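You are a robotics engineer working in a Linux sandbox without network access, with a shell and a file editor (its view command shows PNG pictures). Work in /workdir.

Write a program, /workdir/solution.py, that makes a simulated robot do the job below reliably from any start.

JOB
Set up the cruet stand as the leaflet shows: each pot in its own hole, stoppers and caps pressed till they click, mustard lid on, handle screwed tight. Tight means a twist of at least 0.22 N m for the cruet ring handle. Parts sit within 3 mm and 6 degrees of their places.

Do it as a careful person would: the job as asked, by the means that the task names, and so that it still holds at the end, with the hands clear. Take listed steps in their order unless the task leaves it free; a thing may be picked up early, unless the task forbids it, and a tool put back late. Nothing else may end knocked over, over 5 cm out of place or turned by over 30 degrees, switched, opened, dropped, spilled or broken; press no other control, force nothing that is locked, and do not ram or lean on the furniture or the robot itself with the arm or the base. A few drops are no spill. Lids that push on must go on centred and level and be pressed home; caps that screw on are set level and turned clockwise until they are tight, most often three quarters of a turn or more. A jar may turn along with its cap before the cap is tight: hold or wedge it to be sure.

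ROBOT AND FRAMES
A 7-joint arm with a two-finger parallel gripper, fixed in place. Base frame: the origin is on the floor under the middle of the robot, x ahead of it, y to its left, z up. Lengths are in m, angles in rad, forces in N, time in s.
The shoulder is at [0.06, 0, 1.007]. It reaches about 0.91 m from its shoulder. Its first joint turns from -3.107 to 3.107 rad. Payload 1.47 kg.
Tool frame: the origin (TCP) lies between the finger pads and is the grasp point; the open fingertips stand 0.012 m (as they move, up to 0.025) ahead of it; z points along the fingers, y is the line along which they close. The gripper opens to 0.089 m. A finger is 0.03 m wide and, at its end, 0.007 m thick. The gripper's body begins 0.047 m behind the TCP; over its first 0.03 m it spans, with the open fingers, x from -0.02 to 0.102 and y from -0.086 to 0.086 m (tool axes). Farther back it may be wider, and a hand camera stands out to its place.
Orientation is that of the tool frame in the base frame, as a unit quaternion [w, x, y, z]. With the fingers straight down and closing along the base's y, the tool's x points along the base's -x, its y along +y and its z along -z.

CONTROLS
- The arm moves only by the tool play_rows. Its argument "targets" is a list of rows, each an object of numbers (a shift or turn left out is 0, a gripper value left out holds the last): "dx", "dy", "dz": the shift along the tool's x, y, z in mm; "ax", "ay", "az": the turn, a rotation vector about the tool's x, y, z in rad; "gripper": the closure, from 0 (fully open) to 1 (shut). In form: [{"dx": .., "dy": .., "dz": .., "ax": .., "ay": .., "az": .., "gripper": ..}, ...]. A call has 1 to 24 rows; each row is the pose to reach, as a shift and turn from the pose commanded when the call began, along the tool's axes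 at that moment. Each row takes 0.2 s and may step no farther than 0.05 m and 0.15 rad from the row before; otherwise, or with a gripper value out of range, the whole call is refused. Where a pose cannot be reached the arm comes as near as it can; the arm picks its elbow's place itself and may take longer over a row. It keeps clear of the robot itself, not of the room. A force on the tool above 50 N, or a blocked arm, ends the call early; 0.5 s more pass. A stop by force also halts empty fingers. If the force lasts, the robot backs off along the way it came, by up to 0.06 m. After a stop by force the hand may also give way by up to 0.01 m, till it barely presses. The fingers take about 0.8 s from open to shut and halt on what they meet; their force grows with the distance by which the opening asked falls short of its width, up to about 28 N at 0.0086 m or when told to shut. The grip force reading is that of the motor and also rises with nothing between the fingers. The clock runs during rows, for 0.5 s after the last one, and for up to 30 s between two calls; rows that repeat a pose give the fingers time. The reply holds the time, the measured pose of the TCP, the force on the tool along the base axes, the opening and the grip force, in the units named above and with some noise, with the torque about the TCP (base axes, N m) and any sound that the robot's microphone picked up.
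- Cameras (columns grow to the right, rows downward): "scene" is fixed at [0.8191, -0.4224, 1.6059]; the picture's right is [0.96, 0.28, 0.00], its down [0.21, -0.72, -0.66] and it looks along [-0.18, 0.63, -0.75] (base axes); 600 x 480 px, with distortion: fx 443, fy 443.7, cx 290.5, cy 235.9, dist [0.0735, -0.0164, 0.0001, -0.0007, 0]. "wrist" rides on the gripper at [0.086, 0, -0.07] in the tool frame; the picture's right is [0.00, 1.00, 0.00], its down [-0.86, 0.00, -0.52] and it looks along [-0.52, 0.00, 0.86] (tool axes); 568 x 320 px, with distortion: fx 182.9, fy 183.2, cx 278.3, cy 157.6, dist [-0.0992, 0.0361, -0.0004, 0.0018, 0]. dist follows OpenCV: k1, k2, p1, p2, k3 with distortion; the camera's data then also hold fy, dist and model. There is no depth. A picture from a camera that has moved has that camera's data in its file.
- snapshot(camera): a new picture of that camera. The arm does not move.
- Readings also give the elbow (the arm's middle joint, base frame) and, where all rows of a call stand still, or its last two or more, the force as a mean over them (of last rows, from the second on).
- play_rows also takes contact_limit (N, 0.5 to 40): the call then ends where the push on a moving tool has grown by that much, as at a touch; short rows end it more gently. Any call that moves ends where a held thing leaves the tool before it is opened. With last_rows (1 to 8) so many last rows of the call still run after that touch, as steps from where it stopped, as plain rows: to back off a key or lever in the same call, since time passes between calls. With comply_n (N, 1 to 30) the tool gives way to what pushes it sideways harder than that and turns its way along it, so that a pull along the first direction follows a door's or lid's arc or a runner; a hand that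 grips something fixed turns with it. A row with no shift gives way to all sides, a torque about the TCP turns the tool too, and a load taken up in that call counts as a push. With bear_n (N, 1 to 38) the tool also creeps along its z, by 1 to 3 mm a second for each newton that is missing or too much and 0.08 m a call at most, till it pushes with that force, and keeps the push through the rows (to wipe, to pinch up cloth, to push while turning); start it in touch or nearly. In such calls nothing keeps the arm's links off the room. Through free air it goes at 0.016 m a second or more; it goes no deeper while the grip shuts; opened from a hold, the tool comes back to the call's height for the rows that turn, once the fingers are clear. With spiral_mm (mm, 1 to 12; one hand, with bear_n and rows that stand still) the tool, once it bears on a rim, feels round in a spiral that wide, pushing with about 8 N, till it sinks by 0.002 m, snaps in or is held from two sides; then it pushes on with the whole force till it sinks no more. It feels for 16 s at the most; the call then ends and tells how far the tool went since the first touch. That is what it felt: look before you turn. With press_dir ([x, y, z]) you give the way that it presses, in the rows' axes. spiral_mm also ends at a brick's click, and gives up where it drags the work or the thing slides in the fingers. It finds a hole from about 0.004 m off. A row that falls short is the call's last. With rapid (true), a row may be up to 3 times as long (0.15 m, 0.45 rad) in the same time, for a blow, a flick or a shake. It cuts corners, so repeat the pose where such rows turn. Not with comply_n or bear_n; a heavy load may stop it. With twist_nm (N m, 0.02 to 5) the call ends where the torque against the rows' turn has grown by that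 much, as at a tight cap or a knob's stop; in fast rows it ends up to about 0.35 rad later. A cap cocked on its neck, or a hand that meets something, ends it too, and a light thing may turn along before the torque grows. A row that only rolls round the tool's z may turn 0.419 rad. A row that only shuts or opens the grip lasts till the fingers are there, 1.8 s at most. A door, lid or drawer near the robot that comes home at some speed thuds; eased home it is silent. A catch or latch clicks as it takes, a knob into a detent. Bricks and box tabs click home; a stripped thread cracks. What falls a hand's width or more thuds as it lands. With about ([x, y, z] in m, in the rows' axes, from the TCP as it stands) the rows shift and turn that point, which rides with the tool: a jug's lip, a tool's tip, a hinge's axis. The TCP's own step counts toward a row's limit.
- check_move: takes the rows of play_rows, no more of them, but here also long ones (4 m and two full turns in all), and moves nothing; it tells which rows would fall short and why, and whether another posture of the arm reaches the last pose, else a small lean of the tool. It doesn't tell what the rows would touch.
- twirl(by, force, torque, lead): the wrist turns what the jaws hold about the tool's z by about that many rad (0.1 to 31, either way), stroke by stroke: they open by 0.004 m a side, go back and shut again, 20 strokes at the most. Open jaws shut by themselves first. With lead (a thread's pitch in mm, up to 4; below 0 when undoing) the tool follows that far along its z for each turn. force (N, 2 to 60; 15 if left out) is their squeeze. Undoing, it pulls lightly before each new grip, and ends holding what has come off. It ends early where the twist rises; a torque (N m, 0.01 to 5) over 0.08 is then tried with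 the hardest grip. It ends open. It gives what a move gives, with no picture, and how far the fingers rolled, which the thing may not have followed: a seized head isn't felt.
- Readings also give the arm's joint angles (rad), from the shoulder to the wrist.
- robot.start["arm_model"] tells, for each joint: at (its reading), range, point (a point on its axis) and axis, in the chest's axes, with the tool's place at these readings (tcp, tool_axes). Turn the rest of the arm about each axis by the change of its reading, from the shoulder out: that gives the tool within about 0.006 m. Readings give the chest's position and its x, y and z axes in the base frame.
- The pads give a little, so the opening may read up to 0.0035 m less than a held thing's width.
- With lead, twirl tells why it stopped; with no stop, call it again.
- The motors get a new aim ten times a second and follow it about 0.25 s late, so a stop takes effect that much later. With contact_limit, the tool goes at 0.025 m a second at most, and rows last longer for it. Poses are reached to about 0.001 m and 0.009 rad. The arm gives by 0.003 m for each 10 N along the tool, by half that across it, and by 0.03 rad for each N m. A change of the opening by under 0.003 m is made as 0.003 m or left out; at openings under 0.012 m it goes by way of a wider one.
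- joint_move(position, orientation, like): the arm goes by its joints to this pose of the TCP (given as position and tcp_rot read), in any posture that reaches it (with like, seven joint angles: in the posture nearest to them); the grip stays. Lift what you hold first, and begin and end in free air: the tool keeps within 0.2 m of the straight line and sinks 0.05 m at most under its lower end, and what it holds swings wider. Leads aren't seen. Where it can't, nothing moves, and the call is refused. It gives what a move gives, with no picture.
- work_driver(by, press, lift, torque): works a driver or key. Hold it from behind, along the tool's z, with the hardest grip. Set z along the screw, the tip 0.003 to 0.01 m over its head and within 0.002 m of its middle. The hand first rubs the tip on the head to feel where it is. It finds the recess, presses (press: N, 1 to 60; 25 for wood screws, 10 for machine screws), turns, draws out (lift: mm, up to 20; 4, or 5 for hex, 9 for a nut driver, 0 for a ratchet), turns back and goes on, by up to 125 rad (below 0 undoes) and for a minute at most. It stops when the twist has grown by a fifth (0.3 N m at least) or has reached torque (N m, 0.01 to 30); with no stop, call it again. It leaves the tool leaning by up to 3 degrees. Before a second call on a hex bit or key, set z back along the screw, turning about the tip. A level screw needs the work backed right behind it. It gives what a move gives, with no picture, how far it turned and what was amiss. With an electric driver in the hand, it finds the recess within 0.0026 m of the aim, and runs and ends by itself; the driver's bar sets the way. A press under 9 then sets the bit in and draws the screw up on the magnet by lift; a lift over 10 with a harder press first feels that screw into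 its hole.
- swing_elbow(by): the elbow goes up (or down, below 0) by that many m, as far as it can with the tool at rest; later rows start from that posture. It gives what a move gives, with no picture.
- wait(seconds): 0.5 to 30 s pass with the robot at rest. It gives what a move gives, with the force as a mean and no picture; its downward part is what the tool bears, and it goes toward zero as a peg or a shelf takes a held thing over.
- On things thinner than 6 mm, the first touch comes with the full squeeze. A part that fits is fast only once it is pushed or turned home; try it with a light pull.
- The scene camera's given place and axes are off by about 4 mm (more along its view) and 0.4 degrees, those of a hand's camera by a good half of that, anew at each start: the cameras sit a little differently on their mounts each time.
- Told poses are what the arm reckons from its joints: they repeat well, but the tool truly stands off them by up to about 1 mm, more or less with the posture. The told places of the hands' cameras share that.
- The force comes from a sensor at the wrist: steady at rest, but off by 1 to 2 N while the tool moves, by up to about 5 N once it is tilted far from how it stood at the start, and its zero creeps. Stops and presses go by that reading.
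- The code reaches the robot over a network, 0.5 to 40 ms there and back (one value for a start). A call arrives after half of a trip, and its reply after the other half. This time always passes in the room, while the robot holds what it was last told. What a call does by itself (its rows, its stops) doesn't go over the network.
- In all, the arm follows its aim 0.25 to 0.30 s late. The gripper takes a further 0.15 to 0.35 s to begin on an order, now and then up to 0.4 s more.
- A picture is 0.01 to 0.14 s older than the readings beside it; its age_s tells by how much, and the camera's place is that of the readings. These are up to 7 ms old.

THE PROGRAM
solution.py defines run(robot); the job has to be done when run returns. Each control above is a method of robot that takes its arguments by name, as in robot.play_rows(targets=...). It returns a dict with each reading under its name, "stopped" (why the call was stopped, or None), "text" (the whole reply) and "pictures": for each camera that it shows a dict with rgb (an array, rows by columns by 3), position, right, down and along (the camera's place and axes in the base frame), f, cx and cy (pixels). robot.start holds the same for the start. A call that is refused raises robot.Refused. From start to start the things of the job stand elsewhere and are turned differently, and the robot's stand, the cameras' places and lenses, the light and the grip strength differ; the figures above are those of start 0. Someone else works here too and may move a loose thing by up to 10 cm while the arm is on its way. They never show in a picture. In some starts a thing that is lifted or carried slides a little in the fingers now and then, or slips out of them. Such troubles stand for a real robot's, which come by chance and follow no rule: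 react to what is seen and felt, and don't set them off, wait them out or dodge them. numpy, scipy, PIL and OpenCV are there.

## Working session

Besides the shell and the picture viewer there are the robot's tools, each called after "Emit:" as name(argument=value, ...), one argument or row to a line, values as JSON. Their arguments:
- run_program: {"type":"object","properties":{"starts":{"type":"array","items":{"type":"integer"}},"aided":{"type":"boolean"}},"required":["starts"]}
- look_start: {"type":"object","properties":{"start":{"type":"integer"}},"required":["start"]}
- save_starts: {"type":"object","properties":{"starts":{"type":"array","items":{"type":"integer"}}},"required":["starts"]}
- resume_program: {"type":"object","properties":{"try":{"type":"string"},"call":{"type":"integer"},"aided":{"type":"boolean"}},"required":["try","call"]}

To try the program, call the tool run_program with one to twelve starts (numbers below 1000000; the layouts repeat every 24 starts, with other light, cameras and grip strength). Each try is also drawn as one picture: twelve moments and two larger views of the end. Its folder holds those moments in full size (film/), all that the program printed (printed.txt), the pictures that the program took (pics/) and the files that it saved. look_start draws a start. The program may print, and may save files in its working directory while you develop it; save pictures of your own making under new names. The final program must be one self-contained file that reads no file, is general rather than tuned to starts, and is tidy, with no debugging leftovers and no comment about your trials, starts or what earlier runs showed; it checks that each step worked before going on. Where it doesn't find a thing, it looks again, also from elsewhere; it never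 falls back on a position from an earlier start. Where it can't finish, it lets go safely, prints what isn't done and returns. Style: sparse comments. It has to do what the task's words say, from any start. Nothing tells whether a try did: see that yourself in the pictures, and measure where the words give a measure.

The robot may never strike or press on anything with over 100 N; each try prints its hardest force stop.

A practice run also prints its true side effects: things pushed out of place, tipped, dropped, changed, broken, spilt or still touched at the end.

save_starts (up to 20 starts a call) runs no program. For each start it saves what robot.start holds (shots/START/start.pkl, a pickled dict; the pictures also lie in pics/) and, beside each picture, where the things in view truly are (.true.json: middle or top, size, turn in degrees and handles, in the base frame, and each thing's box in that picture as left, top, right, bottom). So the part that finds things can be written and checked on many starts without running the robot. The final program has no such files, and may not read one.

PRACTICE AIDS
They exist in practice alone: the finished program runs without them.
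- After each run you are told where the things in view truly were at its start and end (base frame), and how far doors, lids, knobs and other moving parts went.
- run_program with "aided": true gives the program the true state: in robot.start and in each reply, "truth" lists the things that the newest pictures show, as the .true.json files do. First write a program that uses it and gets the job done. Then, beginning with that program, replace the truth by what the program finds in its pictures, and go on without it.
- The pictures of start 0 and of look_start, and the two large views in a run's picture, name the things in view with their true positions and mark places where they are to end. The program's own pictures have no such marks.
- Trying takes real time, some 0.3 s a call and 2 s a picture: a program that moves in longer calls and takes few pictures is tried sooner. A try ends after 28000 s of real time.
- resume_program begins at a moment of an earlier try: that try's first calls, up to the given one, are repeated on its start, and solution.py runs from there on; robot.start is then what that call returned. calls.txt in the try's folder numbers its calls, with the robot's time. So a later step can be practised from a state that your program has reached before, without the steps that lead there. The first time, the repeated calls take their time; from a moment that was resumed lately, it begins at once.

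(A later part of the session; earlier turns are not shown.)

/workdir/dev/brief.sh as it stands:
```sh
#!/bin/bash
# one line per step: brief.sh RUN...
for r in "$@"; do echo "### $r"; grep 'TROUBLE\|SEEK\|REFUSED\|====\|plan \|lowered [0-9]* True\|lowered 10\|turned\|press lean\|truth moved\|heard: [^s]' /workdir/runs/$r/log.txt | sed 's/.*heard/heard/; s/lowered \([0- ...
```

Emit:
run_program(
  starts=[337,338,339,340,341,342,344,345,347,349,355,356],
  aided=true,
)

```text
start 337: the program ran to its end; ended at 749 s after 438 calls; force stops 0; side effects: none; picture: runs/029_start337/film.png
truly, at the start (base frame, m): cruet stand foot middle [0.472, 0.248, 0.789], turned -43.0 degrees; cruet spacer sleeve middle [0.745, -0.052, 0.762], turned -159.0 degrees; cruet gallery plate middle [0.681, 0.066, 0.771], turned -45.0 degrees; stoneware oil cruet middle [0.291, 0.448, 0.805], turned -33.0 degrees; stoneware vinegar cruet middle [0.446, 0.486, 0.797], turned 142.0 degrees; china salt pot middle [0.298, 0.351, 0.78], turned 80.0 degrees; china pepper pot middle [0.111, 0.352, 0.78], turned -178.0 degrees; stoneware mustard pot middle [0.591, -0.089, 0.775], turned -161.0 degrees; mustard pot lid middle [0.509, -0.054, 0.759], turned 133.0 degrees; cruet stopper middle [0.188, 0.407, 0.762], turned 153.0 degrees; cruet stopper middle [0.223, 0.299, 0.762], turned -176.0 degrees; shaker cap middle [0.396, 0.406, 0.757], turned -166.0 degrees; shaker cap middle [0.143, 0.473, 0.757], turned 174.0 degrees; cruet ring handle middle [0.355, 0.133, 0.749], turned 153.0 degrees; cruet pot board middle [0.223, 0.43, 0.751], turned -52.0 degrees
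truly, at the end (base frame, m): cruet stand foot middle [0.472, 0.248, 0.789], turned -43.0 degrees; cruet spacer sleeve middle [0.723, 0.072, 0.775], turned 104.0 degrees; cruet gallery plate middle [0.681, 0.066, 0.771], turned -45.0 degrees; stoneware oil cruet middle [0.291, 0.448, 0.805], turned -33.0 degrees; stoneware vinegar cruet middle [0.446, 0.486, 0.797], turned 142.0 degrees; china salt pot middle [0.298, 0.351, 0.78], turned 80.0 degrees; china pepper pot middle [0.111, 0.352, 0.78], turned -178.0 degrees; stoneware mustard pot middle [0.591, -0.089, 0.775], turned -161.0 degrees; mustard pot lid middle [0.509, -0.054, 0.759], turned 133.0 degrees; cruet stopper middle [0.188, 0.407, 0.762], turned 153.0 degrees; cruet stopper middle [0.223, 0.299, 0.762], turned -176.0 degrees; shaker cap middle [0.396, 0.406, 0.757], turned -166.0 degrees; shaker cap middle [0.143, 0.473, 0.757], turned 174.0 degrees; cruet ring handle middle [0.355, 0.133, 0.749], turned 153.0 degrees; cruet gallery board middle [0.64, 0.025, 0.75], turned -45.0 degrees
ABORT too many troubles

start 338: the program ran to its end; ended at 885 s after 617 calls; force stops 0; side effects: none; picture: runs/029_start338/film.png
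truly, at the start (base frame, m): cruet stand foot middle [0.476, 0.311, 0.789], turned 67.0 degrees; cruet spacer sleeve middle [0.633, -0.088, 0.762], turned -179.0 degrees; cruet gallery plate middle [0.683, 0.131, 0.771], turned -46.0 degrees; stoneware oil cruet middle [0.167, 0.732, 0.763], turned -139.0 degrees; stoneware vinegar cruet middle [0.354, 0.472, 0.805], turned 124.0 degrees; china salt pot middle [0.181, 0.491, 0.78], turned 57.0 degrees; china pepper pot middle [0.461, 0.537, 0.756], turned -44.0 degrees; stoneware mustard pot middle [0.736, 0.002, 0.775], turned -35.0 degrees; mustard pot lid middle [0.381, 0.167, 0.754], turned -81.0 degrees; cruet stopper middle [0.096, 0.507, 0.762], turned -121.0 degrees; cruet stopper middle [0.121, 0.583, 0.754], turned 33.0 degrees; shaker cap middle [0.208, 0.426, 0.757], turned 48.0 degrees; shaker cap middle [0.249, 0.355, 0.757], turned 15.0 degrees; cruet ring handle middle [0.467, 0.057, 0.754], turned 118.0 degrees; cruet pot board middle [0.237, 0.498, 0.751], turned -45.0 degrees
truly, at the end (base frame, m): cruet stand foot middle [0.476, 0.311, 0.789], turned 67.0 degrees; cruet gallery plate middle [0.477, 0.31, 0.805], turned 65.0 degrees; stoneware oil cruet middle [0.424, 0.271, 0.819], turned 129.0 degrees; stoneware vinegar cruet middle [0.472, 0.376, 0.819], turned -110.0 degrees; china salt pot middle [0.482, 0.236, 0.794], turned -85.0 degrees; china pepper pot middle [0.536, 0.357, 0.794], turned 162.0 degrees; stoneware mustard pot middle [0.511, 0.296, 0.789], turned -12.0 degrees; mustard pot lid middle [0.511, 0.296, 0.823], turned 99.0 degrees; cruet stopper middle [0.424, 0.271, 0.879], turned 178.0 degrees; cruet stopper middle [0.472, 0.376, 0.879], turned 153.0 degrees; shaker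 cap middle [0.536, 0.357, 0.827], turned -31.0 degrees; shaker cap middle [0.482, 0.236, 0.827], turned 139.0 degrees; cruet ring handle middle [0.476, 0.311, 0.883], turned -146.0 degrees; cruet gallery board middle [0.641, 0.091, 0.75], turned -46.0 degrees; cruet stand leaflet middle [0.828, 0.317, 0.873], turned -47.0 degrees
The cruet stand is set up.

start 339: the program ran to its end; ended at 974 s after 699 calls; force stops 0; side effects: none; picture: runs/029_start339/film.png
truly, at the start (base frame, m): cruet stand foot middle [0.403, 0.318, 0.789], turned -55.0 degrees; cruet spacer sleeve middle [0.604, -0.057, 0.762], turned -163.0 degrees; cruet gallery plate middle [0.675, 0.075, 0.768], turned -34.0 degrees; stoneware oil cruet middle [0.27, 0.458, 0.805], turned -59.0 degrees; stoneware vinegar cruet middle [0.372, 0.617, 0.763], turned 134.0 degrees; china salt pot middle [0.033, 0.532, 0.78], turned -97.0 degrees; china pepper pot middle [0.095, 0.607, 0.78], turned 170.0 degrees; stoneware mustard pot middle [0.551, 0.036, 0.775], turned -47.0 degrees; mustard pot lid middle [0.493, 0.168, 0.762], turned -134.0 degrees; cruet stopper middle [0.252, 0.379, 0.754], turned 102.0 degrees; cruet stopper middle [0.316, 0.49, 0.762], turned 148.0 degrees; shaker cap middle [0.18, 0.365, 0.757], turned -71.0 degrees; shaker cap middle [-0.012, 0.467, 0.755], turned -85.0 degrees; cruet ring handle middle [0.329, 0.164, 0.749], turned -130.0 degrees; cruet pot board middle [0.166, 0.498, 0.751], turned -45.0 degrees; cruet gallery board middle [0.578, 0.088, 0.75], turned -47.0 degrees
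truly, at the end (base frame, m): cruet stand foot middle [0.403, 0.318, 0.789], turned -55.0 degrees; cruet gallery plate middle [0.402, 0.317, 0.805], turned -57.0 degrees; stoneware oil cruet middle [0.396, 0.384, 0.819], turned 64.0 degrees; stoneware vinegar cruet middle [0.459, 0.287, 0.819], turned 13.0 degrees; china salt pot middle [0.336, 0.354, 0.794], turned -63.0 degrees; china pepper pot middle [0.408, 0.243, 0.794], turned 175.0 degrees; stoneware mustard pot middle [0.371, 0.298, 0.789], turned -162.0 degrees; mustard pot lid middle [0.371, 0.298, 0.823], turned 126.0 degrees; cruet stopper middle [0.459, 0.287, 0.879], turned 148.0 degrees; cruet stopper middle [0.396, 0.384, 0.879], turned -85.0 degrees; shaker cap middle [0.408, 0.243, 0.827], turned 80.0 degrees; shaker cap middle [0.336, 0.354, 0.827], turned 4.0 degrees; cruet ring handle middle [0.403, 0.318, 0.883], turned 75.0 degrees; cruet pot board middle [0.166, 0.498, 0.751], turned -45.0 degrees
The cruet stand is set up.

start 340: the program ran to its end; ended at 997 s after 654 calls; force stops 0; side effects: none; picture: runs/029_start340/film.png
truly, at the start (base frame, m): cruet stand foot middle [0.483, 0.331, 0.789], turned -49.0 degrees; cruet spacer sleeve middle [0.628, -0.073, 0.762], turned -153.0 degrees; cruet gallery plate middle [0.73, 0.084, 0.768], turned -46.0 degrees; stoneware oil cruet middle [0.24, 0.65, 0.805], turned 95.0 degrees; stoneware vinegar cruet middle [0.421, 0.591, 0.797], turned -147.0 degrees; china salt pot middle [0.204, 0.391, 0.78], turned -43.0 degrees; china pepper pot middle [0.24, 0.449, 0.78], turned -176.0 degrees; stoneware mustard pot middle [0.597, 0.042, 0.775], turned -51.0 degrees; mustard pot lid middle [0.655, 0.208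, 0.762], turned -151.0 degrees; cruet stopper middle [0.063, 0.496, 0.762], turned 69.0 degrees; cruet stopper middle [0.183, 0.515, 0.762], turned 131.0 degrees; shaker cap middle [0.337, 0.423, 0.757], turned 42.0 degrees; shaker cap middle [0.307, 0.366, 0.755], turned -103.0 degrees; cruet ring handle middle [0.427, 0.162, 0.752], turned 69.0 degrees; cruet pot board middle [0.237, 0.498, 0.751], turned -45.0 degrees
truly, at the end (base frame, m): cruet stand foot middle [0.481, 0.326, 0.789], turned -49.0 degrees; cruet gallery plate middle [0.48, 0.325, 0.805], turned -50.0 degrees; stoneware oil cruet middle [0.467, 0.39, 0.819], turned 0.0 degrees; stoneware vinegar cruet middle [0.542, 0.302, 0.819], turned 147.0 degrees; china salt pot middle [0.411, 0.352, 0.794], turned -39.0 degrees; china pepper pot middle [0.497, 0.253, 0.794], turned -105.0 degrees; stoneware mustard pot middle [0.453, 0.301, 0.789], turned 141.0 degrees; mustard pot lid middle [0.453, 0.302, 0.823], turned -35.0 degrees; cruet stopper middle [0.467, 0.39, 0.879], turned -128.0 degrees; cruet stopper middle [0.542, 0.302, 0.879], turned 146.0 degrees; shaker cap middle [0.411, 0.352, 0.827], turned 143.0 degrees; shaker cap middle [0.497, 0.253, 0.827], turned -27.0 degrees; cruet ring handle middle [0.481, 0.326, 0.883], turned 84.0 degrees; cruet gallery board middle [0.628, 0.092, 0.75], turned -51.0 degrees; cruet stand leaflet middle [0.819, 0.315, 0.873], turned -53.0 degrees
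The cruet stand is set up.

start 341: the program ran to its end; ended at 875 s after 641 calls; force stops 0; side effects: none; picture: runs/029_start341/film.png
truly, at the start (base frame, m): cruet stand foot middle [0.505, 0.337, 0.789], turned -45.0 degrees; cruet spacer sleeve middle [0.661, -0.086, 0.762], turned -83.0 degrees; cruet gallery plate middle [0.7, 0.107, 0.771], turned -38.0 degrees; stoneware oil cruet middle [0.28, 0.586, 0.805], turned 141.0 degrees; stoneware vinegar cruet middle [0.387, 0.546, 0.805], turned -134.0 degrees; china salt pot middle [0.145, 0.664, 0.757], turned -141.0 degrees; china pepper pot middle [0.316, 0.461, 0.78], turned 66.0 degrees; stoneware mustard pot middle [0.615, -0.054, 0.775], turned -127.0 degrees; mustard pot lid middle [0.49, 0.051, 0.762], turned -150.0 degrees; cruet stopper middle [0.237, 0.355, 0.762], turned 180.0 degrees; cruet stopper middle [0.24, 0.44, 0.762], turned -63.0 degrees; shaker cap middle [0.122, 0.413, 0.754], turned -134.0 degrees; shaker cap middle [0.047, 0.518, 0.754], turned -32.0 degrees; cruet ring handle middle [0.384, 0.217, 0.749], turned 139.0 degrees; cruet pot board middle [0.24, 0.51, 0.751], turned -49.0 degrees
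truly, at the end (base frame, m): cruet stand foot middle [0.505, 0.337, 0.789], turned -45.0 degrees; cruet gallery plate middle [0.503, 0.336, 0.805], turned -45.0 degrees; stoneware oil cruet middle [0.485, 0.399, 0.819], turned -174.0 degrees; stoneware vinegar cruet middle [0.566, 0.317, 0.819], turned -60.0 degrees; china salt pot middle [0.433, 0.358, 0.794], turned 109.0 degrees; china pepper pot middle [0.525, 0.264, 0.794], turned 12.0 degrees; stoneware mustard pot middle [0.476, 0.31, 0.789], turned -128.0 degrees; mustard pot lid middle [0.475, 0.31, 0.823], turned -30.0 degrees; cruet stopper middle [0.485, 0.399, 0.879], turned 76.0 degrees; cruet stopper middle [0.566, 0.317, 0.879], turned -49.0 degrees; shaker cap middle [0.525, 0.264, 0.827], turned 166.0 degrees; shaker cap middle [0.433, 0.358, 0.827], turned -121.0 degrees; cruet ring handle middle [0.505, 0.337, 0.883], turned 146.0 degrees; cruet gallery board middle [0.664, 0.061, 0.75], turned -38.0 degrees
The cruet stand is set up.

start 342: the program ran to its end; ended at 881 s after 624 calls; force stops 0; side effects: none; picture: runs/029_start342/film.png
truly, at the start (base frame, m): cruet stand foot middle [0.58, 0.226, 0.789], turned -45.0 degrees; cruet spacer sleeve middle [0.689, -0.066, 0.762], turned 60.0 degrees; cruet gallery plate middle [0.777, 0.031, 0.771], turned -42.0 degrees; stoneware oil cruet middle [0.435, 0.394, 0.805], turned -54.0 degrees; stoneware vinegar cruet middle [0.539, 0.447, 0.797], turned 101.0 degrees; china salt pot middle [0.168, 0.407, 0.78], turned -133.0 degrees; china pepper pot middle [0.232, 0.363, 0.78], turned 144.0 degrees; stoneware mustard pot middle [0.696, -0.188, 0.771], turned -109.0 degrees; mustard pot lid middle [0.609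, 0.062, 0.759], turned -51.0 degrees; cruet stopper middle [0.352, 0.221, 0.754], turned 87.0 degrees; cruet stopper middle [0.267, 0.395, 0.762], turned -72.0 degrees; shaker cap middle [0.449, 0.313, 0.753], turned 96.0 degrees; shaker cap middle [0.364, 0.318, 0.757], turned -38.0 degrees; cruet ring handle middle [0.559, 0.009, 0.754], turned 20.0 degrees; cruet gallery board middle [0.738, -0.013, 0.75], turned -42.0 degrees; cruet pot board middle [0.321, 0.394, 0.751], turned -43.0 degrees
truly, at the end (base frame, m): cruet stand foot middle [0.58, 0.227, 0.789], turned -45.0 degrees; cruet gallery plate middle [0.579, 0.225, 0.805], turned -44.0 degrees; stoneware oil cruet middle [0.56, 0.289, 0.819], turned -163.0 degrees; stoneware vinegar cruet middle [0.643, 0.208, 0.819], turned 28.0 degrees; china salt pot middle [0.507, 0.246, 0.794], turned -114.0 degrees; china pepper pot middle [0.603, 0.154, 0.794], turned -36.0 degrees; stoneware mustard pot middle [0.553, 0.198, 0.789], turned -126.0 degrees; mustard pot lid middle [0.552, 0.198, 0.823], turned -110.0 degrees; cruet stopper middle [0.56, 0.289, 0.879], turned -156.0 degrees; cruet stopper middle [0.643, 0.208, 0.879], turned 121.0 degrees; shaker cap middle [0.507, 0.246, 0.827], turned 48.0 degrees; shaker cap middle [0.603, 0.154, 0.827], turned 113.0 degrees; cruet ring handle middle [0.58, 0.227, 0.883], turned 143.0 degrees; cruet pot board middle [0.321, 0.394, 0.751], turned -43.0 degrees
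The cruet stand is set up.

start 344: the program ran to its end; ended at 1008 s after 716 calls; force stops 0; side effects: none; picture: runs/029_start344/film.png
truly, at the start (base frame, m): cruet stand foot middle [0.472, 0.364, 0.789], turned -50.0 degrees; cruet spacer sleeve middle [0.644, -0.012, 0.762], turned -72.0 degrees; cruet gallery plate middle [0.616, 0.15, 0.771], turned -142.0 degrees; stoneware oil cruet middle [0.337, 0.612, 0.805], turned -41.0 degrees; stoneware vinegar cruet middle [0.106, 0.753, 0.763], turned 44.0 degrees; china salt pot middle [-0.012, 0.576, 0.756], turned 46.0 degrees; china pepper pot middle [0.031, 0.638, 0.756], turned 51.0 degrees; stoneware mustard pot middle [0.589, -0.083, 0.771], turned 119.0 degrees; mustard pot lid middle [0.416, 0.184, 0.754], turned 60.0 degrees; cruet stopper middle [0.175, 0.382, 0.754], turned -57.0 degrees; cruet stopper middle [0.331, 0.401, 0.754], turned 154.0 degrees; shaker cap middle [0.125, 0.485, 0.757], turned 13.0 degrees; shaker cap middle [0.25, 0.379, 0.755], turned 137.0 degrees; cruet ring handle middle [0.331, 0.232, 0.749], turned -46.0 degrees; cruet pot board middle [0.21, 0.549, 0.751], turned -41.0 degrees
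truly, at the end (base frame, m): cruet stand foot middle [0.477, 0.365, 0.789], turned -52.0 degrees; cruet gallery plate middle [0.476, 0.364, 0.805], turned -53.0 degrees; stoneware oil cruet middle [0.466, 0.429, 0.819], turned 11.0 degrees; stoneware vinegar cruet middle [0.537, 0.336, 0.819], turned 115.0 degrees; china salt pot middle [0.408, 0.394, 0.794], turned -164.0 degrees; china pepper pot middle [0.489, 0.29, 0.794], turned -25.0 degrees; stoneware mustard pot middle [0.448, 0.341, 0.789], turned -175.0 degrees; mustard pot lid middle [0.448, 0.342, 0.823], turned 98.0 degrees; cruet stopper middle [0.537, 0.336, 0.879], turned 146.0 degrees; cruet stopper middle [0.466, 0.429, 0.879], turned 108.0 degrees; shaker cap middle [0.489, 0.29, 0.827], turned -124.0 degrees; shaker cap middle [0.408, 0.394, 0.827], turned 115.0 degrees; cruet ring handle middle [0.477, 0.365, 0.883], turned 136.0 degrees; cruet stand leaflet middle [0.784, 0.362, 0.873], turned -45.0 degrees; cruet gallery board middle [0.607, 0.114, 0.75], turned -42.0 degrees
The cruet stand is set up.

start 345: the program ran to its end; ended at 904 s after 650 calls; force stops 0; side effects: none; picture: runs/029_start345/film.png
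truly, at the start (base frame, m): cruet stand foot middle [0.536, 0.376, 0.789], turned -41.0 degrees; cruet spacer sleeve middle [0.69, 0.031, 0.762], turned 0.0 degrees; cruet gallery plate middle [0.723, 0.173, 0.771], turned -44.0 degrees; stoneware oil cruet middle [0.364, 0.636, 0.805], turned 62.0 degrees; stoneware vinegar cruet middle [0.162, 0.737, 0.763], turned -136.0 degrees; china salt pot middle [0.212, 0.4, 0.78], turned 131.0 degrees; china pepper pot middle [0.294, 0.479, 0.78], turned -168.0 degrees; stoneware mustard pot middle [0.812, 0.049, 0.771], turned -172.0 degrees; mustard pot lid middle [0.409, 0.207, 0.754], turned -110.0 degrees; cruet stopper middle [0.48, 0.538, 0.754], turned 159.0 degrees; cruet stopper middle [0.105, 0.553, 0.762], turned -171.0 degrees; shaker cap middle [0.195, 0.464, 0.757], turned -39.0 degrees; shaker cap middle [0.145, 0.491, 0.757], turned -105.0 degrees; cruet ring handle middle [0.486, 0.125, 0.754], turned 42.0 degrees; cruet pot board middle [0.272, 0.534, 0.751], turned -45.0 degrees
truly, at the end (base frame, m): cruet stand foot middle [0.535, 0.376, 0.789], turned -41.0 degrees; cruet gallery plate middle [0.535, 0.375, 0.805], turned -41.0 degrees; stoneware oil cruet middle [0.511, 0.437, 0.819], turned 81.0 degrees; stoneware vinegar cruet middle [0.599, 0.361, 0.819], turned 104.0 degrees; china salt pot middle [0.461, 0.392, 0.794], turned 113.0 degrees; china pepper pot middle [0.562, 0.306, 0.794], turned -149.0 degrees; stoneware mustard pot middle [0.51, 0.347, 0.789], turned -109.0 degrees; mustard pot lid middle [0.509, 0.347, 0.823], turned 77.0 degrees; cruet stopper middle [0.599, 0.361, 0.879], turned 145.0 degrees; cruet stopper middle [0.511, 0.437, 0.879], turned 70.0 degrees; shaker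 cap middle [0.562, 0.306, 0.827], turned 128.0 degrees; shaker cap middle [0.461, 0.392, 0.827], turned 35.0 degrees; cruet ring handle middle [0.535, 0.376, 0.883], turned 108.0 degrees; cruet pot board middle [0.272, 0.534, 0.751], turned -45.0 degrees
The cruet stand is set up.

start 347: the program ran to its end; ended at 1014 s after 740 calls; force stops 0; side effects: none; picture: runs/029_start347/film.png
truly, at the start (base frame, m): cruet stand foot middle [0.488, 0.385, 0.789], turned -47.0 degrees; cruet spacer sleeve middle [0.618, 0.139, 0.762], turned 117.0 degrees; cruet gallery plate middle [0.695, 0.196, 0.771], turned -50.0 degrees; stoneware oil cruet middle [0.333, 0.568, 0.805], turned -48.0 degrees; stoneware vinegar cruet middle [0.344, 0.702, 0.797], turned 123.0 degrees; china salt pot middle [0.142, 0.66, 0.78], turned 134.0 degrees; china pepper pot middle [0.422, 0.58, 0.78], turned -41.0 degrees; stoneware mustard pot middle [0.592, 0.053, 0.775], turned -139.0 degrees; mustard pot lid middle [0.472, 0.116, 0.754], turned -9.0 degrees; cruet stopper middle [0.248, 0.408, 0.762], turned -32.0 degrees; cruet stopper middle [0.227, 0.523, 0.762], turned -58.0 degrees; shaker cap middle [0.296, 0.445, 0.757], turned -128.0 degrees; shaker cap middle [0.107, 0.49, 0.755], turned -45.0 degrees; cruet ring handle middle [0.386, 0.244, 0.749], turned 38.0 degrees; cruet pot board middle [0.237, 0.569, 0.751], turned -45.0 degrees
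truly, at the end (base frame, m): cruet stand foot middle [0.489, 0.385, 0.789], turned -47.0 degrees; cruet gallery plate middle [0.488, 0.384, 0.805], turned -45.0 degrees; stoneware oil cruet middle [0.47, 0.448, 0.819], turned -139.0 degrees; stoneware vinegar cruet middle [0.552, 0.366, 0.819], turned 151.0 degrees; china salt pot middle [0.417, 0.407, 0.794], turned 149.0 degrees; china pepper pot middle [0.51, 0.313, 0.794], turned 24.0 degrees; stoneware mustard pot middle [0.463, 0.358, 0.789], turned -89.0 degrees; mustard pot lid middle [0.463, 0.358, 0.823], turned 35.0 degrees; cruet stopper middle [0.47, 0.448, 0.879], turned -123.0 degrees; cruet stopper middle [0.552, 0.366, 0.879], turned -27.0 degrees; shaker cap middle [0.51, 0.313, 0.827], turned 126.0 degrees; shaker cap middle [0.417, 0.407, 0.827], turned 150.0 degrees; cruet ring handle middle [0.489, 0.385, 0.883], turned 146.0 degrees; cruet gallery board middle [0.65, 0.158, 0.75], turned -50.0 degrees; cruet stand leaflet middle [0.822, 0.388, 0.873], turned -42.0 degrees
The cruet stand is set up.

start 349: the program ran to its end; ended at 941 s after 676 calls; force stops 0; side effects: none; picture: runs/029_start349/film.png
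truly, at the start (base frame, m): cruet stand foot middle [0.494, 0.249, 0.789], turned -53.0 degrees; cruet spacer sleeve middle [0.766, -0.031, 0.762], turned 100.0 degrees; cruet gallery plate middle [0.681, 0.066, 0.771], turned -45.0 degrees; stoneware oil cruet middle [0.314, 0.564, 0.805], turned 46.0 degrees; stoneware vinegar cruet middle [0.376, 0.492, 0.805], turned -7.0 degrees; china salt pot middle [0.203, 0.328, 0.78], turned -59.0 degrees; china pepper pot middle [0.145, 0.368, 0.78], turned 79.0 degrees; stoneware mustard pot middle [0.605, -0.086, 0.775], turned -1.0 degrees; mustard pot lid middle [0.546, -0.034, 0.762], turned -45.0 degrees; cruet stopper middle [0.181, 0.473, 0.762], turned -50.0 degrees; cruet stopper middle [0.301, 0.281, 0.754], turned 46.0 degrees; shaker cap middle [0.146, 0.548, 0.757], turned -70.0 degrees; shaker cap middle [0.348, 0.328, 0.749], turned 21.0 degrees; cruet ring handle middle [0.438, 0.019, 0.754], turned -82.0 degrees; cruet pot board middle [0.234, 0.455, 0.751], turned -52.0 degrees
truly, at the end (base frame, m): cruet stand foot middle [0.494, 0.249, 0.789], turned -53.0 degrees; cruet gallery plate middle [0.492, 0.248, 0.805], turned -53.0 degrees; stoneware oil cruet middle [0.482, 0.314, 0.819], turned 68.0 degrees; stoneware vinegar cruet middle [0.552, 0.221, 0.819], turned -61.0 degrees; china salt pot middle [0.425, 0.28, 0.794], turned -127.0 degrees; china pepper pot middle [0.504, 0.174, 0.794], turned -87.0 degrees; stoneware mustard pot middle [0.462, 0.226, 0.789], turned 156.0 degrees; mustard pot lid middle [0.461, 0.226, 0.823], turned -107.0 degrees; cruet stopper middle [0.552, 0.221, 0.879], turned 63.0 degrees; cruet stopper middle [0.482, 0.314, 0.879], turned 105.0 degrees; shaker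 cap middle [0.504, 0.174, 0.827], turned 154.0 degrees; shaker cap middle [0.425, 0.28, 0.827], turned 20.0 degrees; cruet ring handle middle [0.494, 0.249, 0.883], turned 117.0 degrees; cruet pot board middle [0.234, 0.455, 0.751], turned -52.0 degrees
The cruet stand is set up.

start 355: the program ran to its end; ended at 937 s after 679 calls; force stops 0; side effects: none; picture: runs/029_start355/film.png
truly, at the start (base frame, m): cruet stand foot middle [0.598, 0.312, 0.789], turned -48.0 degrees; cruet spacer sleeve middle [0.783, -0.097, 0.762], turned 67.0 degrees; cruet gallery plate middle [0.811, 0.064, 0.771], turned -49.0 degrees; stoneware oil cruet middle [0.392, 0.58, 0.805], turned -78.0 degrees; stoneware vinegar cruet middle [0.544, 0.59, 0.763], turned -41.0 degrees; china salt pot middle [0.526, 0.414, 0.768], turned -130.0 degrees; china pepper pot middle [0.355, 0.288, 0.78], turned -108.0 degrees; stoneware mustard pot middle [0.739, -0.026, 0.775], turned -49.0 degrees; mustard pot lid middle [0.628, 0.096, 0.759], turned -41.0 degrees; cruet stopper middle [0.31, 0.533, 0.762], turned -54.0 degrees; cruet stopper middle [0.258, 0.585, 0.754], turned 150.0 degrees; shaker cap middle [0.421, 0.415, 0.757], turned 99.0 degrees; cruet ring handle middle [0.583, 0.015, 0.754], turned 2.0 degrees
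truly, at the end (base frame, m): cruet stand foot middle [0.598, 0.312, 0.789], turned -48.0 degrees; cruet gallery plate middle [0.596, 0.311, 0.805], turned -48.0 degrees; stoneware oil cruet middle [0.58, 0.374, 0.819], turned -84.0 degrees; stoneware vinegar cruet middle [0.658, 0.29, 0.819], turned 12.0 degrees; china salt pot middle [0.527, 0.336, 0.794], turned -81.0 degrees; china pepper pot middle [0.616, 0.238, 0.794], turned 84.0 degrees; stoneware mustard pot middle [0.569, 0.286, 0.789], turned 143.0 degrees; mustard pot lid middle [0.57, 0.286, 0.823], turned 89.0 degrees; cruet stopper middle [0.658, 0.29, 0.879], turned 59.0 degrees; cruet stopper middle [0.58, 0.374, 0.879], turned 158.0 degrees; shaker cap middle [0.527, 0.336, 0.827], turned -16.0 degrees; shaker cap middle [0.616, 0.238, 0.827], turned -159.0 degrees; cruet ring handle middle [0.598, 0.312, 0.883], turned 82.0 degrees; cruet pot board middle [0.343, 0.463, 0.751], turned -45.0 degrees
The cruet stand is set up.

start 356: the program ran to its end; ended at 900 s after 647 calls; force stops 0; side effects: none; picture: runs/029_start356/film.png
truly, at the start (base frame, m): cruet stand foot middle [0.562, 0.343, 0.789], turned -42.0 degrees; cruet spacer sleeve middle [0.665, 0.049, 0.762], turned 116.0 degrees; cruet gallery plate middle [0.739, 0.136, 0.771], turned -44.0 degrees; stoneware oil cruet middle [0.223, 0.723, 0.763], turned 46.0 degrees; stoneware vinegar cruet middle [0.443, 0.5, 0.805], turned 107.0 degrees; china salt pot middle [0.371, 0.423, 0.78], turned -171.0 degrees; china pepper pot middle [0.285, 0.368, 0.78], turned 159.0 degrees; stoneware mustard pot middle [0.717, -0.108, 0.771], turned -132.0 degrees; mustard pot lid middle [0.625, 0.097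, 0.762], turned 79.0 degrees; cruet stopper middle [0.17, 0.469, 0.762], turned -113.0 degrees; cruet stopper middle [0.258, 0.453, 0.762], turned 3.0 degrees; shaker cap middle [0.121, 0.497, 0.755], turned -81.0 degrees; shaker cap middle [0.151, 0.548, 0.754], turned -133.0 degrees; cruet ring handle middle [0.547, 0.125, 0.754], turned 104.0 degrees
truly, at the end (base frame, m): cruet stand foot middle [0.561, 0.343, 0.789], turned -42.0 degrees; cruet gallery plate middle [0.56, 0.342, 0.805], turned -42.0 degrees; stoneware oil cruet middle [0.538, 0.404, 0.819], turned -109.0 degrees; stoneware vinegar cruet middle [0.624, 0.327, 0.819], turned 51.0 degrees; china salt pot middle [0.488, 0.359, 0.794], turned -109.0 degrees; china pepper pot middle [0.587, 0.273, 0.794], turned 76.0 degrees; stoneware mustard pot middle [0.536, 0.313, 0.789], turned 127.0 degrees; mustard pot lid middle [0.536, 0.313, 0.823], turned -23.0 degrees; cruet stopper middle [0.624, 0.327, 0.879], turned 99.0 degrees; cruet stopper middle [0.538, 0.404, 0.879], turned 7.0 degrees; shaker cap middle [0.488, 0.359, 0.827], turned -128.0 degrees; shaker cap middle [0.587, 0.273, 0.827], turned -162.0 degrees; cruet ring handle middle [0.561, 0.343, 0.883], turned 133.0 degrees; cruet pot board middle [0.308, 0.498, 0.751], turned -45.0 degrees
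The cruet stand is set up.
```

```bash
cd /workdir; W=700 dev/brief.sh 029_start337 029_start338 029_start339 029_start340 029_start341 029_start342 029_start344 029_start345 029_start347 029_start349 029_start355 029_start356
```

```text
### 029_start337
 sleeve: |TROUBLE the sleeve slipped out  |SEEK sleeve |TROUBLE the sleeve is nowhere to be seen  |SEEK sleeve |TROUBLE the sleeve is nowhere to be seen  |SEEK sleeve |TROUBLE the sleeve is nowhere to be seen  |SEEK sleeve |TROUBLE the sleeve is nowhere to be seen  sleeve: |SEEK sleeve |TROUBLE the sleeve is nowhere to be seen  |SEEK sleeve |TROUBLE the sleeve is nowhere to be seen  |SEEK sleeve |TROUBLE the sleeve is nowhere to be seen  |SEEK sleeve |TROUBLE the sleeve is nowhere to be seen 

### 029_start338
 sleeve: gallery: mustard: pepper: | p inf best 5.8 staged | p 4.1 best 4.1  salt: lid: |SEEK lid cap: cap: vinegar: oil: | L100 [-0.332 -0.059 31.515] stopper: stopper: handle: | p 4.6 best 4.6  | turned 4.01

### 029_start339
 sleeve: |SEEK mustard gallery: | L100 [-0.268 -0.241 26.106] mustard: pepper: salt: lid: cap: cap: vinegar: | p 4.3 best 4.3  | REFUSED joint_move it found no way there; nothing moved |TROUBLE the vinegar on the gallery does not go in  oil: stopper: stopper: handle: | p 5.4 best 5.4  | L100 [-0.857 -1.186 6.176] | turned 4.05

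### 029_start340
 sleeve: | L100 [ 0.231 0.197 52.944] gallery: |TROUBLE the gallery slipped out  |SEEK gallery | L100 [-0.254 -0.006 26.338] mustard: pepper: salt: lid: |TROUBLE the fingers missed the lid  |SEEK lid cap: cap: vinegar: oil: stopper: stopper: handle: | p 4.6 best 4.6  | L100 [ 1.792 1.235 17.514] | turned 3.98

### 029_start341
 sleeve: gallery: mustard: pepper: |SEEK pepper salt: | p 5.2 best 5.2  lid: cap: cap: vinegar: oil: stopper: stopper: | press handle: | p 8.4 best 6.7 staged | p 4.9 best 4.9  | turned 3.94

### 029_start342
 sleeve: | L100 [ 0.202 0.417 -0.061] gallery: | L100 [ 0.554 -0.015 27.921] mustard: pepper: salt: lid: cap: cap: vinegar: oil: stopper: | press stopper: handle: | p 4.3 best 4.3  | turned 3.91

### 029_start344
 sleeve: gallery: mustard: | L100 [0.864 0.231 0.32 ] pepper: | p 4.7 best 4.7  salt: | p 4.1 best 4.1  lid: cap: cap: vinegar: | p 5.0 best 5.0  |TROUBLE there is no place to look from  oil: stopper: stopper: | p inf best 15.5 staged | p 9.7 best 7.9 staged | REFUSED joint_move it found no way there; nothing moved | REFUSED joint_move it found no way there; nothing moved handle: | p 8.7 best 7.5 staged | p 5.0 best 5.0  | L100 [ 0.093 -0.933 6.295] | turned 3.96

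### 029_start345
 sleeve: gallery: | L100 [-0.916 -0.8 0.19 ] mustard: pepper: salt: lid: |SEEK lid cap: cap: vinegar: | p inf best 4.6 staged oil: stopper: stopper: | press handle: | p 4.0 best 4.0  | turned 3.85

### 029_start347
 sleeve: gallery: | L100 [-0.121 -0.206 -0.105] mustard: |TROUBLE the mustard is not where it was  |SEEK mustard |TROUBLE the mustard slipped out  |SEEK mustard | p 5.7 best 5.7  |TROUBLE the mustard on the gallery does not go in  | p 4.2 best 4.2  | REFUSED joint_move it found no way there; nothing moved | L100 [-0.296 -0.856 -0.125] pepper: salt: lid: | L100 [2.035 0.977 8.47 ] cap: cap: vinegar: oil: stopper: stopper: handle: | p 5.3 best 5.3  | L100 [ 0.267 -0.974 6.315] | turned 3.88

### 029_start349
 sleeve: | L100 [ 0.731 -0.065 -0.603] gallery: mustard: pepper: salt: lid: cap: cap: vinegar: oil: stopper: | press stopper: | p inf best 15.5 staged | p 9.7 best 8.4 staged handle: | p 8.5 best 7.7 staged | p 5.3 best 5.3  | REFUSED joint_move it found no way there; nothing moved | L100 [ 0.631 -0.159 6.619] | turned 4.03

### 029_start355
 sleeve: gallery: | L100 [-0.507 -0.261 25.714] mustard: pepper: salt: lid: cap: |SEEK cap cap: vinegar: | p inf best 7.3 staged oil: stopper: | press stopper: handle: | p 7.0 best 7.0  | turned 3.84

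### 029_start356
 sleeve: |SEEK sleeve gallery: | L100 [-0.11 -0.027 26.59 ] mustard: pepper: salt: lid: cap: cap: | L100 [1.69 1.449 2.009] vinegar: oil: | p 4.3 best 4.3  stopper: | press stopper: handle: | p 8.0 best 8.0  | turned 3.86
```

```bash
cd /workdir; grep -v "^    \. .*joint_move" runs/029_start337/log.txt | sed -n '/=========/,$p' | cut -c1-180 | head -120
```

```text
========= the sleeve on the foot
    . 29 picture #12
    . 31 picture #13
  examine sleeve 0.89 lead 0.89 [0.83 0.91] ERR [-0.1 -0.6 -1.2] tilt 180/0
  off seat [ 274.079 -301.736  -15.239] tilt 0 False False
  plan sleeve direct 1.0 best 1.0 
  grasp lean 10 tilt 10 hold [-3.473  0.    34.568] opening 48 away [0. 0. 1.] j7 -0.0
    . 32 77.8 play_rows {'n': 1, 'to': [0.459]} [0.7522, -0.0692, 0.8173] [-0.1, 0.0, 0.2] 0.0475
    . 34 picture #14
  confirm 0.82 0.85 shift 1.2
  confirmed ERR [-0.5 -0.6 -0.9] tilt 180/0
    . 35 81.9 play_rows {'n': 1, 'to': [-4.2, 0.1, 23.4, 0.001, 0.006, -0.004]} [0.7419, -0.0525, 0.8175] [-0.3, 0.3, 0.0] 0.0475
    . 36 83.8 play_rows {'contact_limit': 5, 'n': 7, 'to': [-6.0, 0.0, 33.2, -0.002, -0.004, 0.007]} [0.7422, -0.0524, 0.7839] [-0.2, 0.1, 0.2] 0.0475
    . 37 84.6 play_rows {'contact_limit': 5, 'n': 1, 'to': [-0.7, 0.1, 2.1, 0.0, -0.004, -0.002]} [0.7427, -0.0524, 0.7825] [-0.2, 0.0, 0.4] 0.0475
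    . 38 85.4 play_rows {'contact_limit': 5, 'n': 1, 'to': [-0.9, 0.1, 0.6, 0.001, 0.002, -0.004]} [0.7409, -0.0524, 0.7806] [-0.2, 0.0, 0.3] 0.0475
    . 39 86.1 play_rows {'contact_limit': 5, 'n': 1, 'to': [1.2, 0.0, -0.9, -0.0, -0.004, 0.006]} [0.7426, -0.0522, 0.7821] [-0.2, 0.2, 0.3] 0.0475
    . 40 87.5 play_rows {'n': 1, 'to': [1.0]} [0.7426, -0.0523, 0.782] [-0.2, 0.1, 0.3] 0.026
  hold [-4.072  0.    34.723] lean 9.8
    . 41 89.1 play_rows {'n': 5, 'to': [8.5, 0.0, -49.3, -0.0, 0.0, 0.0]} [0.7418, -0.0524, 0.8325] [0.2, -0.2, -0.3] 0.026
  in hand firm 0.92 [0.3 0.4 0.2] 0.5 slid 0.92 [-0.1  0.5  0.6] 0.1 prior ERR [-2.   1.4 -1.6] tilt 0/0
    . 42 picture #15
  insert lean 10 tilt 10 hold [-3.911  0.419 34.888] opening 47 away [ 0. -0.  1.] j7 2.5
TROUBLE the sleeve slipped out 
    . 44 92.6 play_rows {'n': 1, 'to': [0.865]} [0.664, 0.1052, 0.8689] [-0.1, 0.3, 0.1] 0.0121
    . 45 95.1 play_rows {'contact_limit': 15, 'n': 2, 'to': [8.7, 0.2, -49.2, 0.0, -0.0, -0.0]} [0.6637, 0.1048, 0.9188] [0.1, 0.3, 0.0] 0.0121
    . 47 picture #16
    . 49 picture #17
SEEK sleeve
    . 50 100.7 play_rows {'n': 1, 'to': [0.0]} [0.6468, 0.0945, 0.8362] [-0.5, 0.3, 0.3] 0.0889
    . 52 picture #18
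    . 54 picture #19
    . 57 picture #20
  find sleeve [(array([0.723, 0.078, 0.764]), np.float64(0.2))]
    . 60 picture #21
    . 62 picture #22
    . 64 picture #23
    . 66 picture #24
    . 68 picture #25
    . 70 picture #26
    . 73 picture #27
    . 76 picture #28
  find sleeve []
    . 79 picture #29
    . 81 picture #30
    . 83 picture #31
    . 85 picture #32
    . 87 picture #33
    . 89 picture #34
    . 92 picture #35
    . 95 picture #36
  find sleeve []
TROUBLE the sleeve is nowhere to be seen 
    . 97 picture #37
    . 99 picture #38
SEEK sleeve
    . 101 picture #39
    . 103 picture #40
    . 105 picture #41
  find sleeve []
    . 108 picture #42
    . 110 picture #43
    . 112 picture #44
    . 114 picture #45
    . 116 picture #46
    . 118 picture #47
    . 121 picture #48
    . 124 picture #49
  find sleeve [(array([0.469, 0.248, 0.805]), np.float64(0.09))]
    . 127 picture #50
    . 129 picture #51
    . 131 picture #52
    . 133 picture #53
    . 135 picture #54
    . 137 picture #55
    . 140 picture #56
    . 143 picture #57
  find sleeve []
TROUBLE the sleeve is nowhere to be seen 
    . 145 picture #58
    . 147 picture #59
SEEK sleeve
    . 149 picture #60
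    . 151 picture #61
    . 153 picture #62
  find sleeve []
    . 156 picture #63
    . 158 picture #64
    . 160 picture #65
    . 162 picture #66
    . 164 picture #67
    . 166 picture #68
    . 169 picture #69
    . 172 picture #70
  find sleeve [(array([ 0.603, -0.079,  0.768]), np.float64(0.18))]
    . 175 picture #71
    . 177 picture #72
    . 179 picture #73
    . 181 picture #74
    . 183 picture #75
    . 185 picture #76
    . 188 picture #77
    . 191 picture #78
  find sleeve []
TROUBLE the sleeve is nowhere to be seen 
    . 193 picture #79
    . 195 picture #80
SEEK sleeve
    . 197 picture #81
    . 199 picture #82
    . 201 picture #83
  find sleeve []
    . 204 picture #84
    . 206 picture #85
    . 208 picture #86
    . 210 picture #87
    . 212 picture #88
    . 214 picture #89
    . 217 picture #90
    . 220 picture #91
  find sleeve [(array([ 0.616, -0.043,  0.762]), np.float64(0.03))]
```

```bash
cd /workdir/dev; cat mo.py; python3 mo.py 029_start337 16 17 18 19 20 25; echo
```

```text
# montage of a run's shots with the net's output: mo.py RUN idx...
import sys,pickle,cv2,numpy as np
from label import *
from p4_view import Segmenter,CLASSES
net=Segmenter(); S=pickle.load(open('../runs/'+sys.argv[1]+'/shots.pkl','rb'))
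COL=dict(board=(0,0,120),leaflet=(90,90,90),foot=(140,90,40),gallery=(0,160,160),sleeve=(255,0,255),mustard=(255,255,0),lid=(255,140,0),salt=(255,255,255),pepper=(255,0,0),cap=(0,255,255),oil=(0,255,0),vinegar=(150,0,60),stopper=(255,170,170),handle=(120,120,255),mark=(0,0,0))
T=[]
for i in map(int,sys.argv[2:]):
    rgb=S[i]['rgb'][:288]; m=net(rgb); o=sum(m[k][...,None]/255.*np.array(COL[k]) for k in CLASSES[:-1])*(1-.6*m['mark'][...,None]/255.)
    t=np.hstack([rgb,o.clip(0,255).astype(np.uint8)]).copy(); cv2.putText(t,str(i),(4,16),0,.6,(255,255,0),2); T.append(t)
cv2.imwrite('/tmp/m.png',np.vstack(T)[...,::-1])
```

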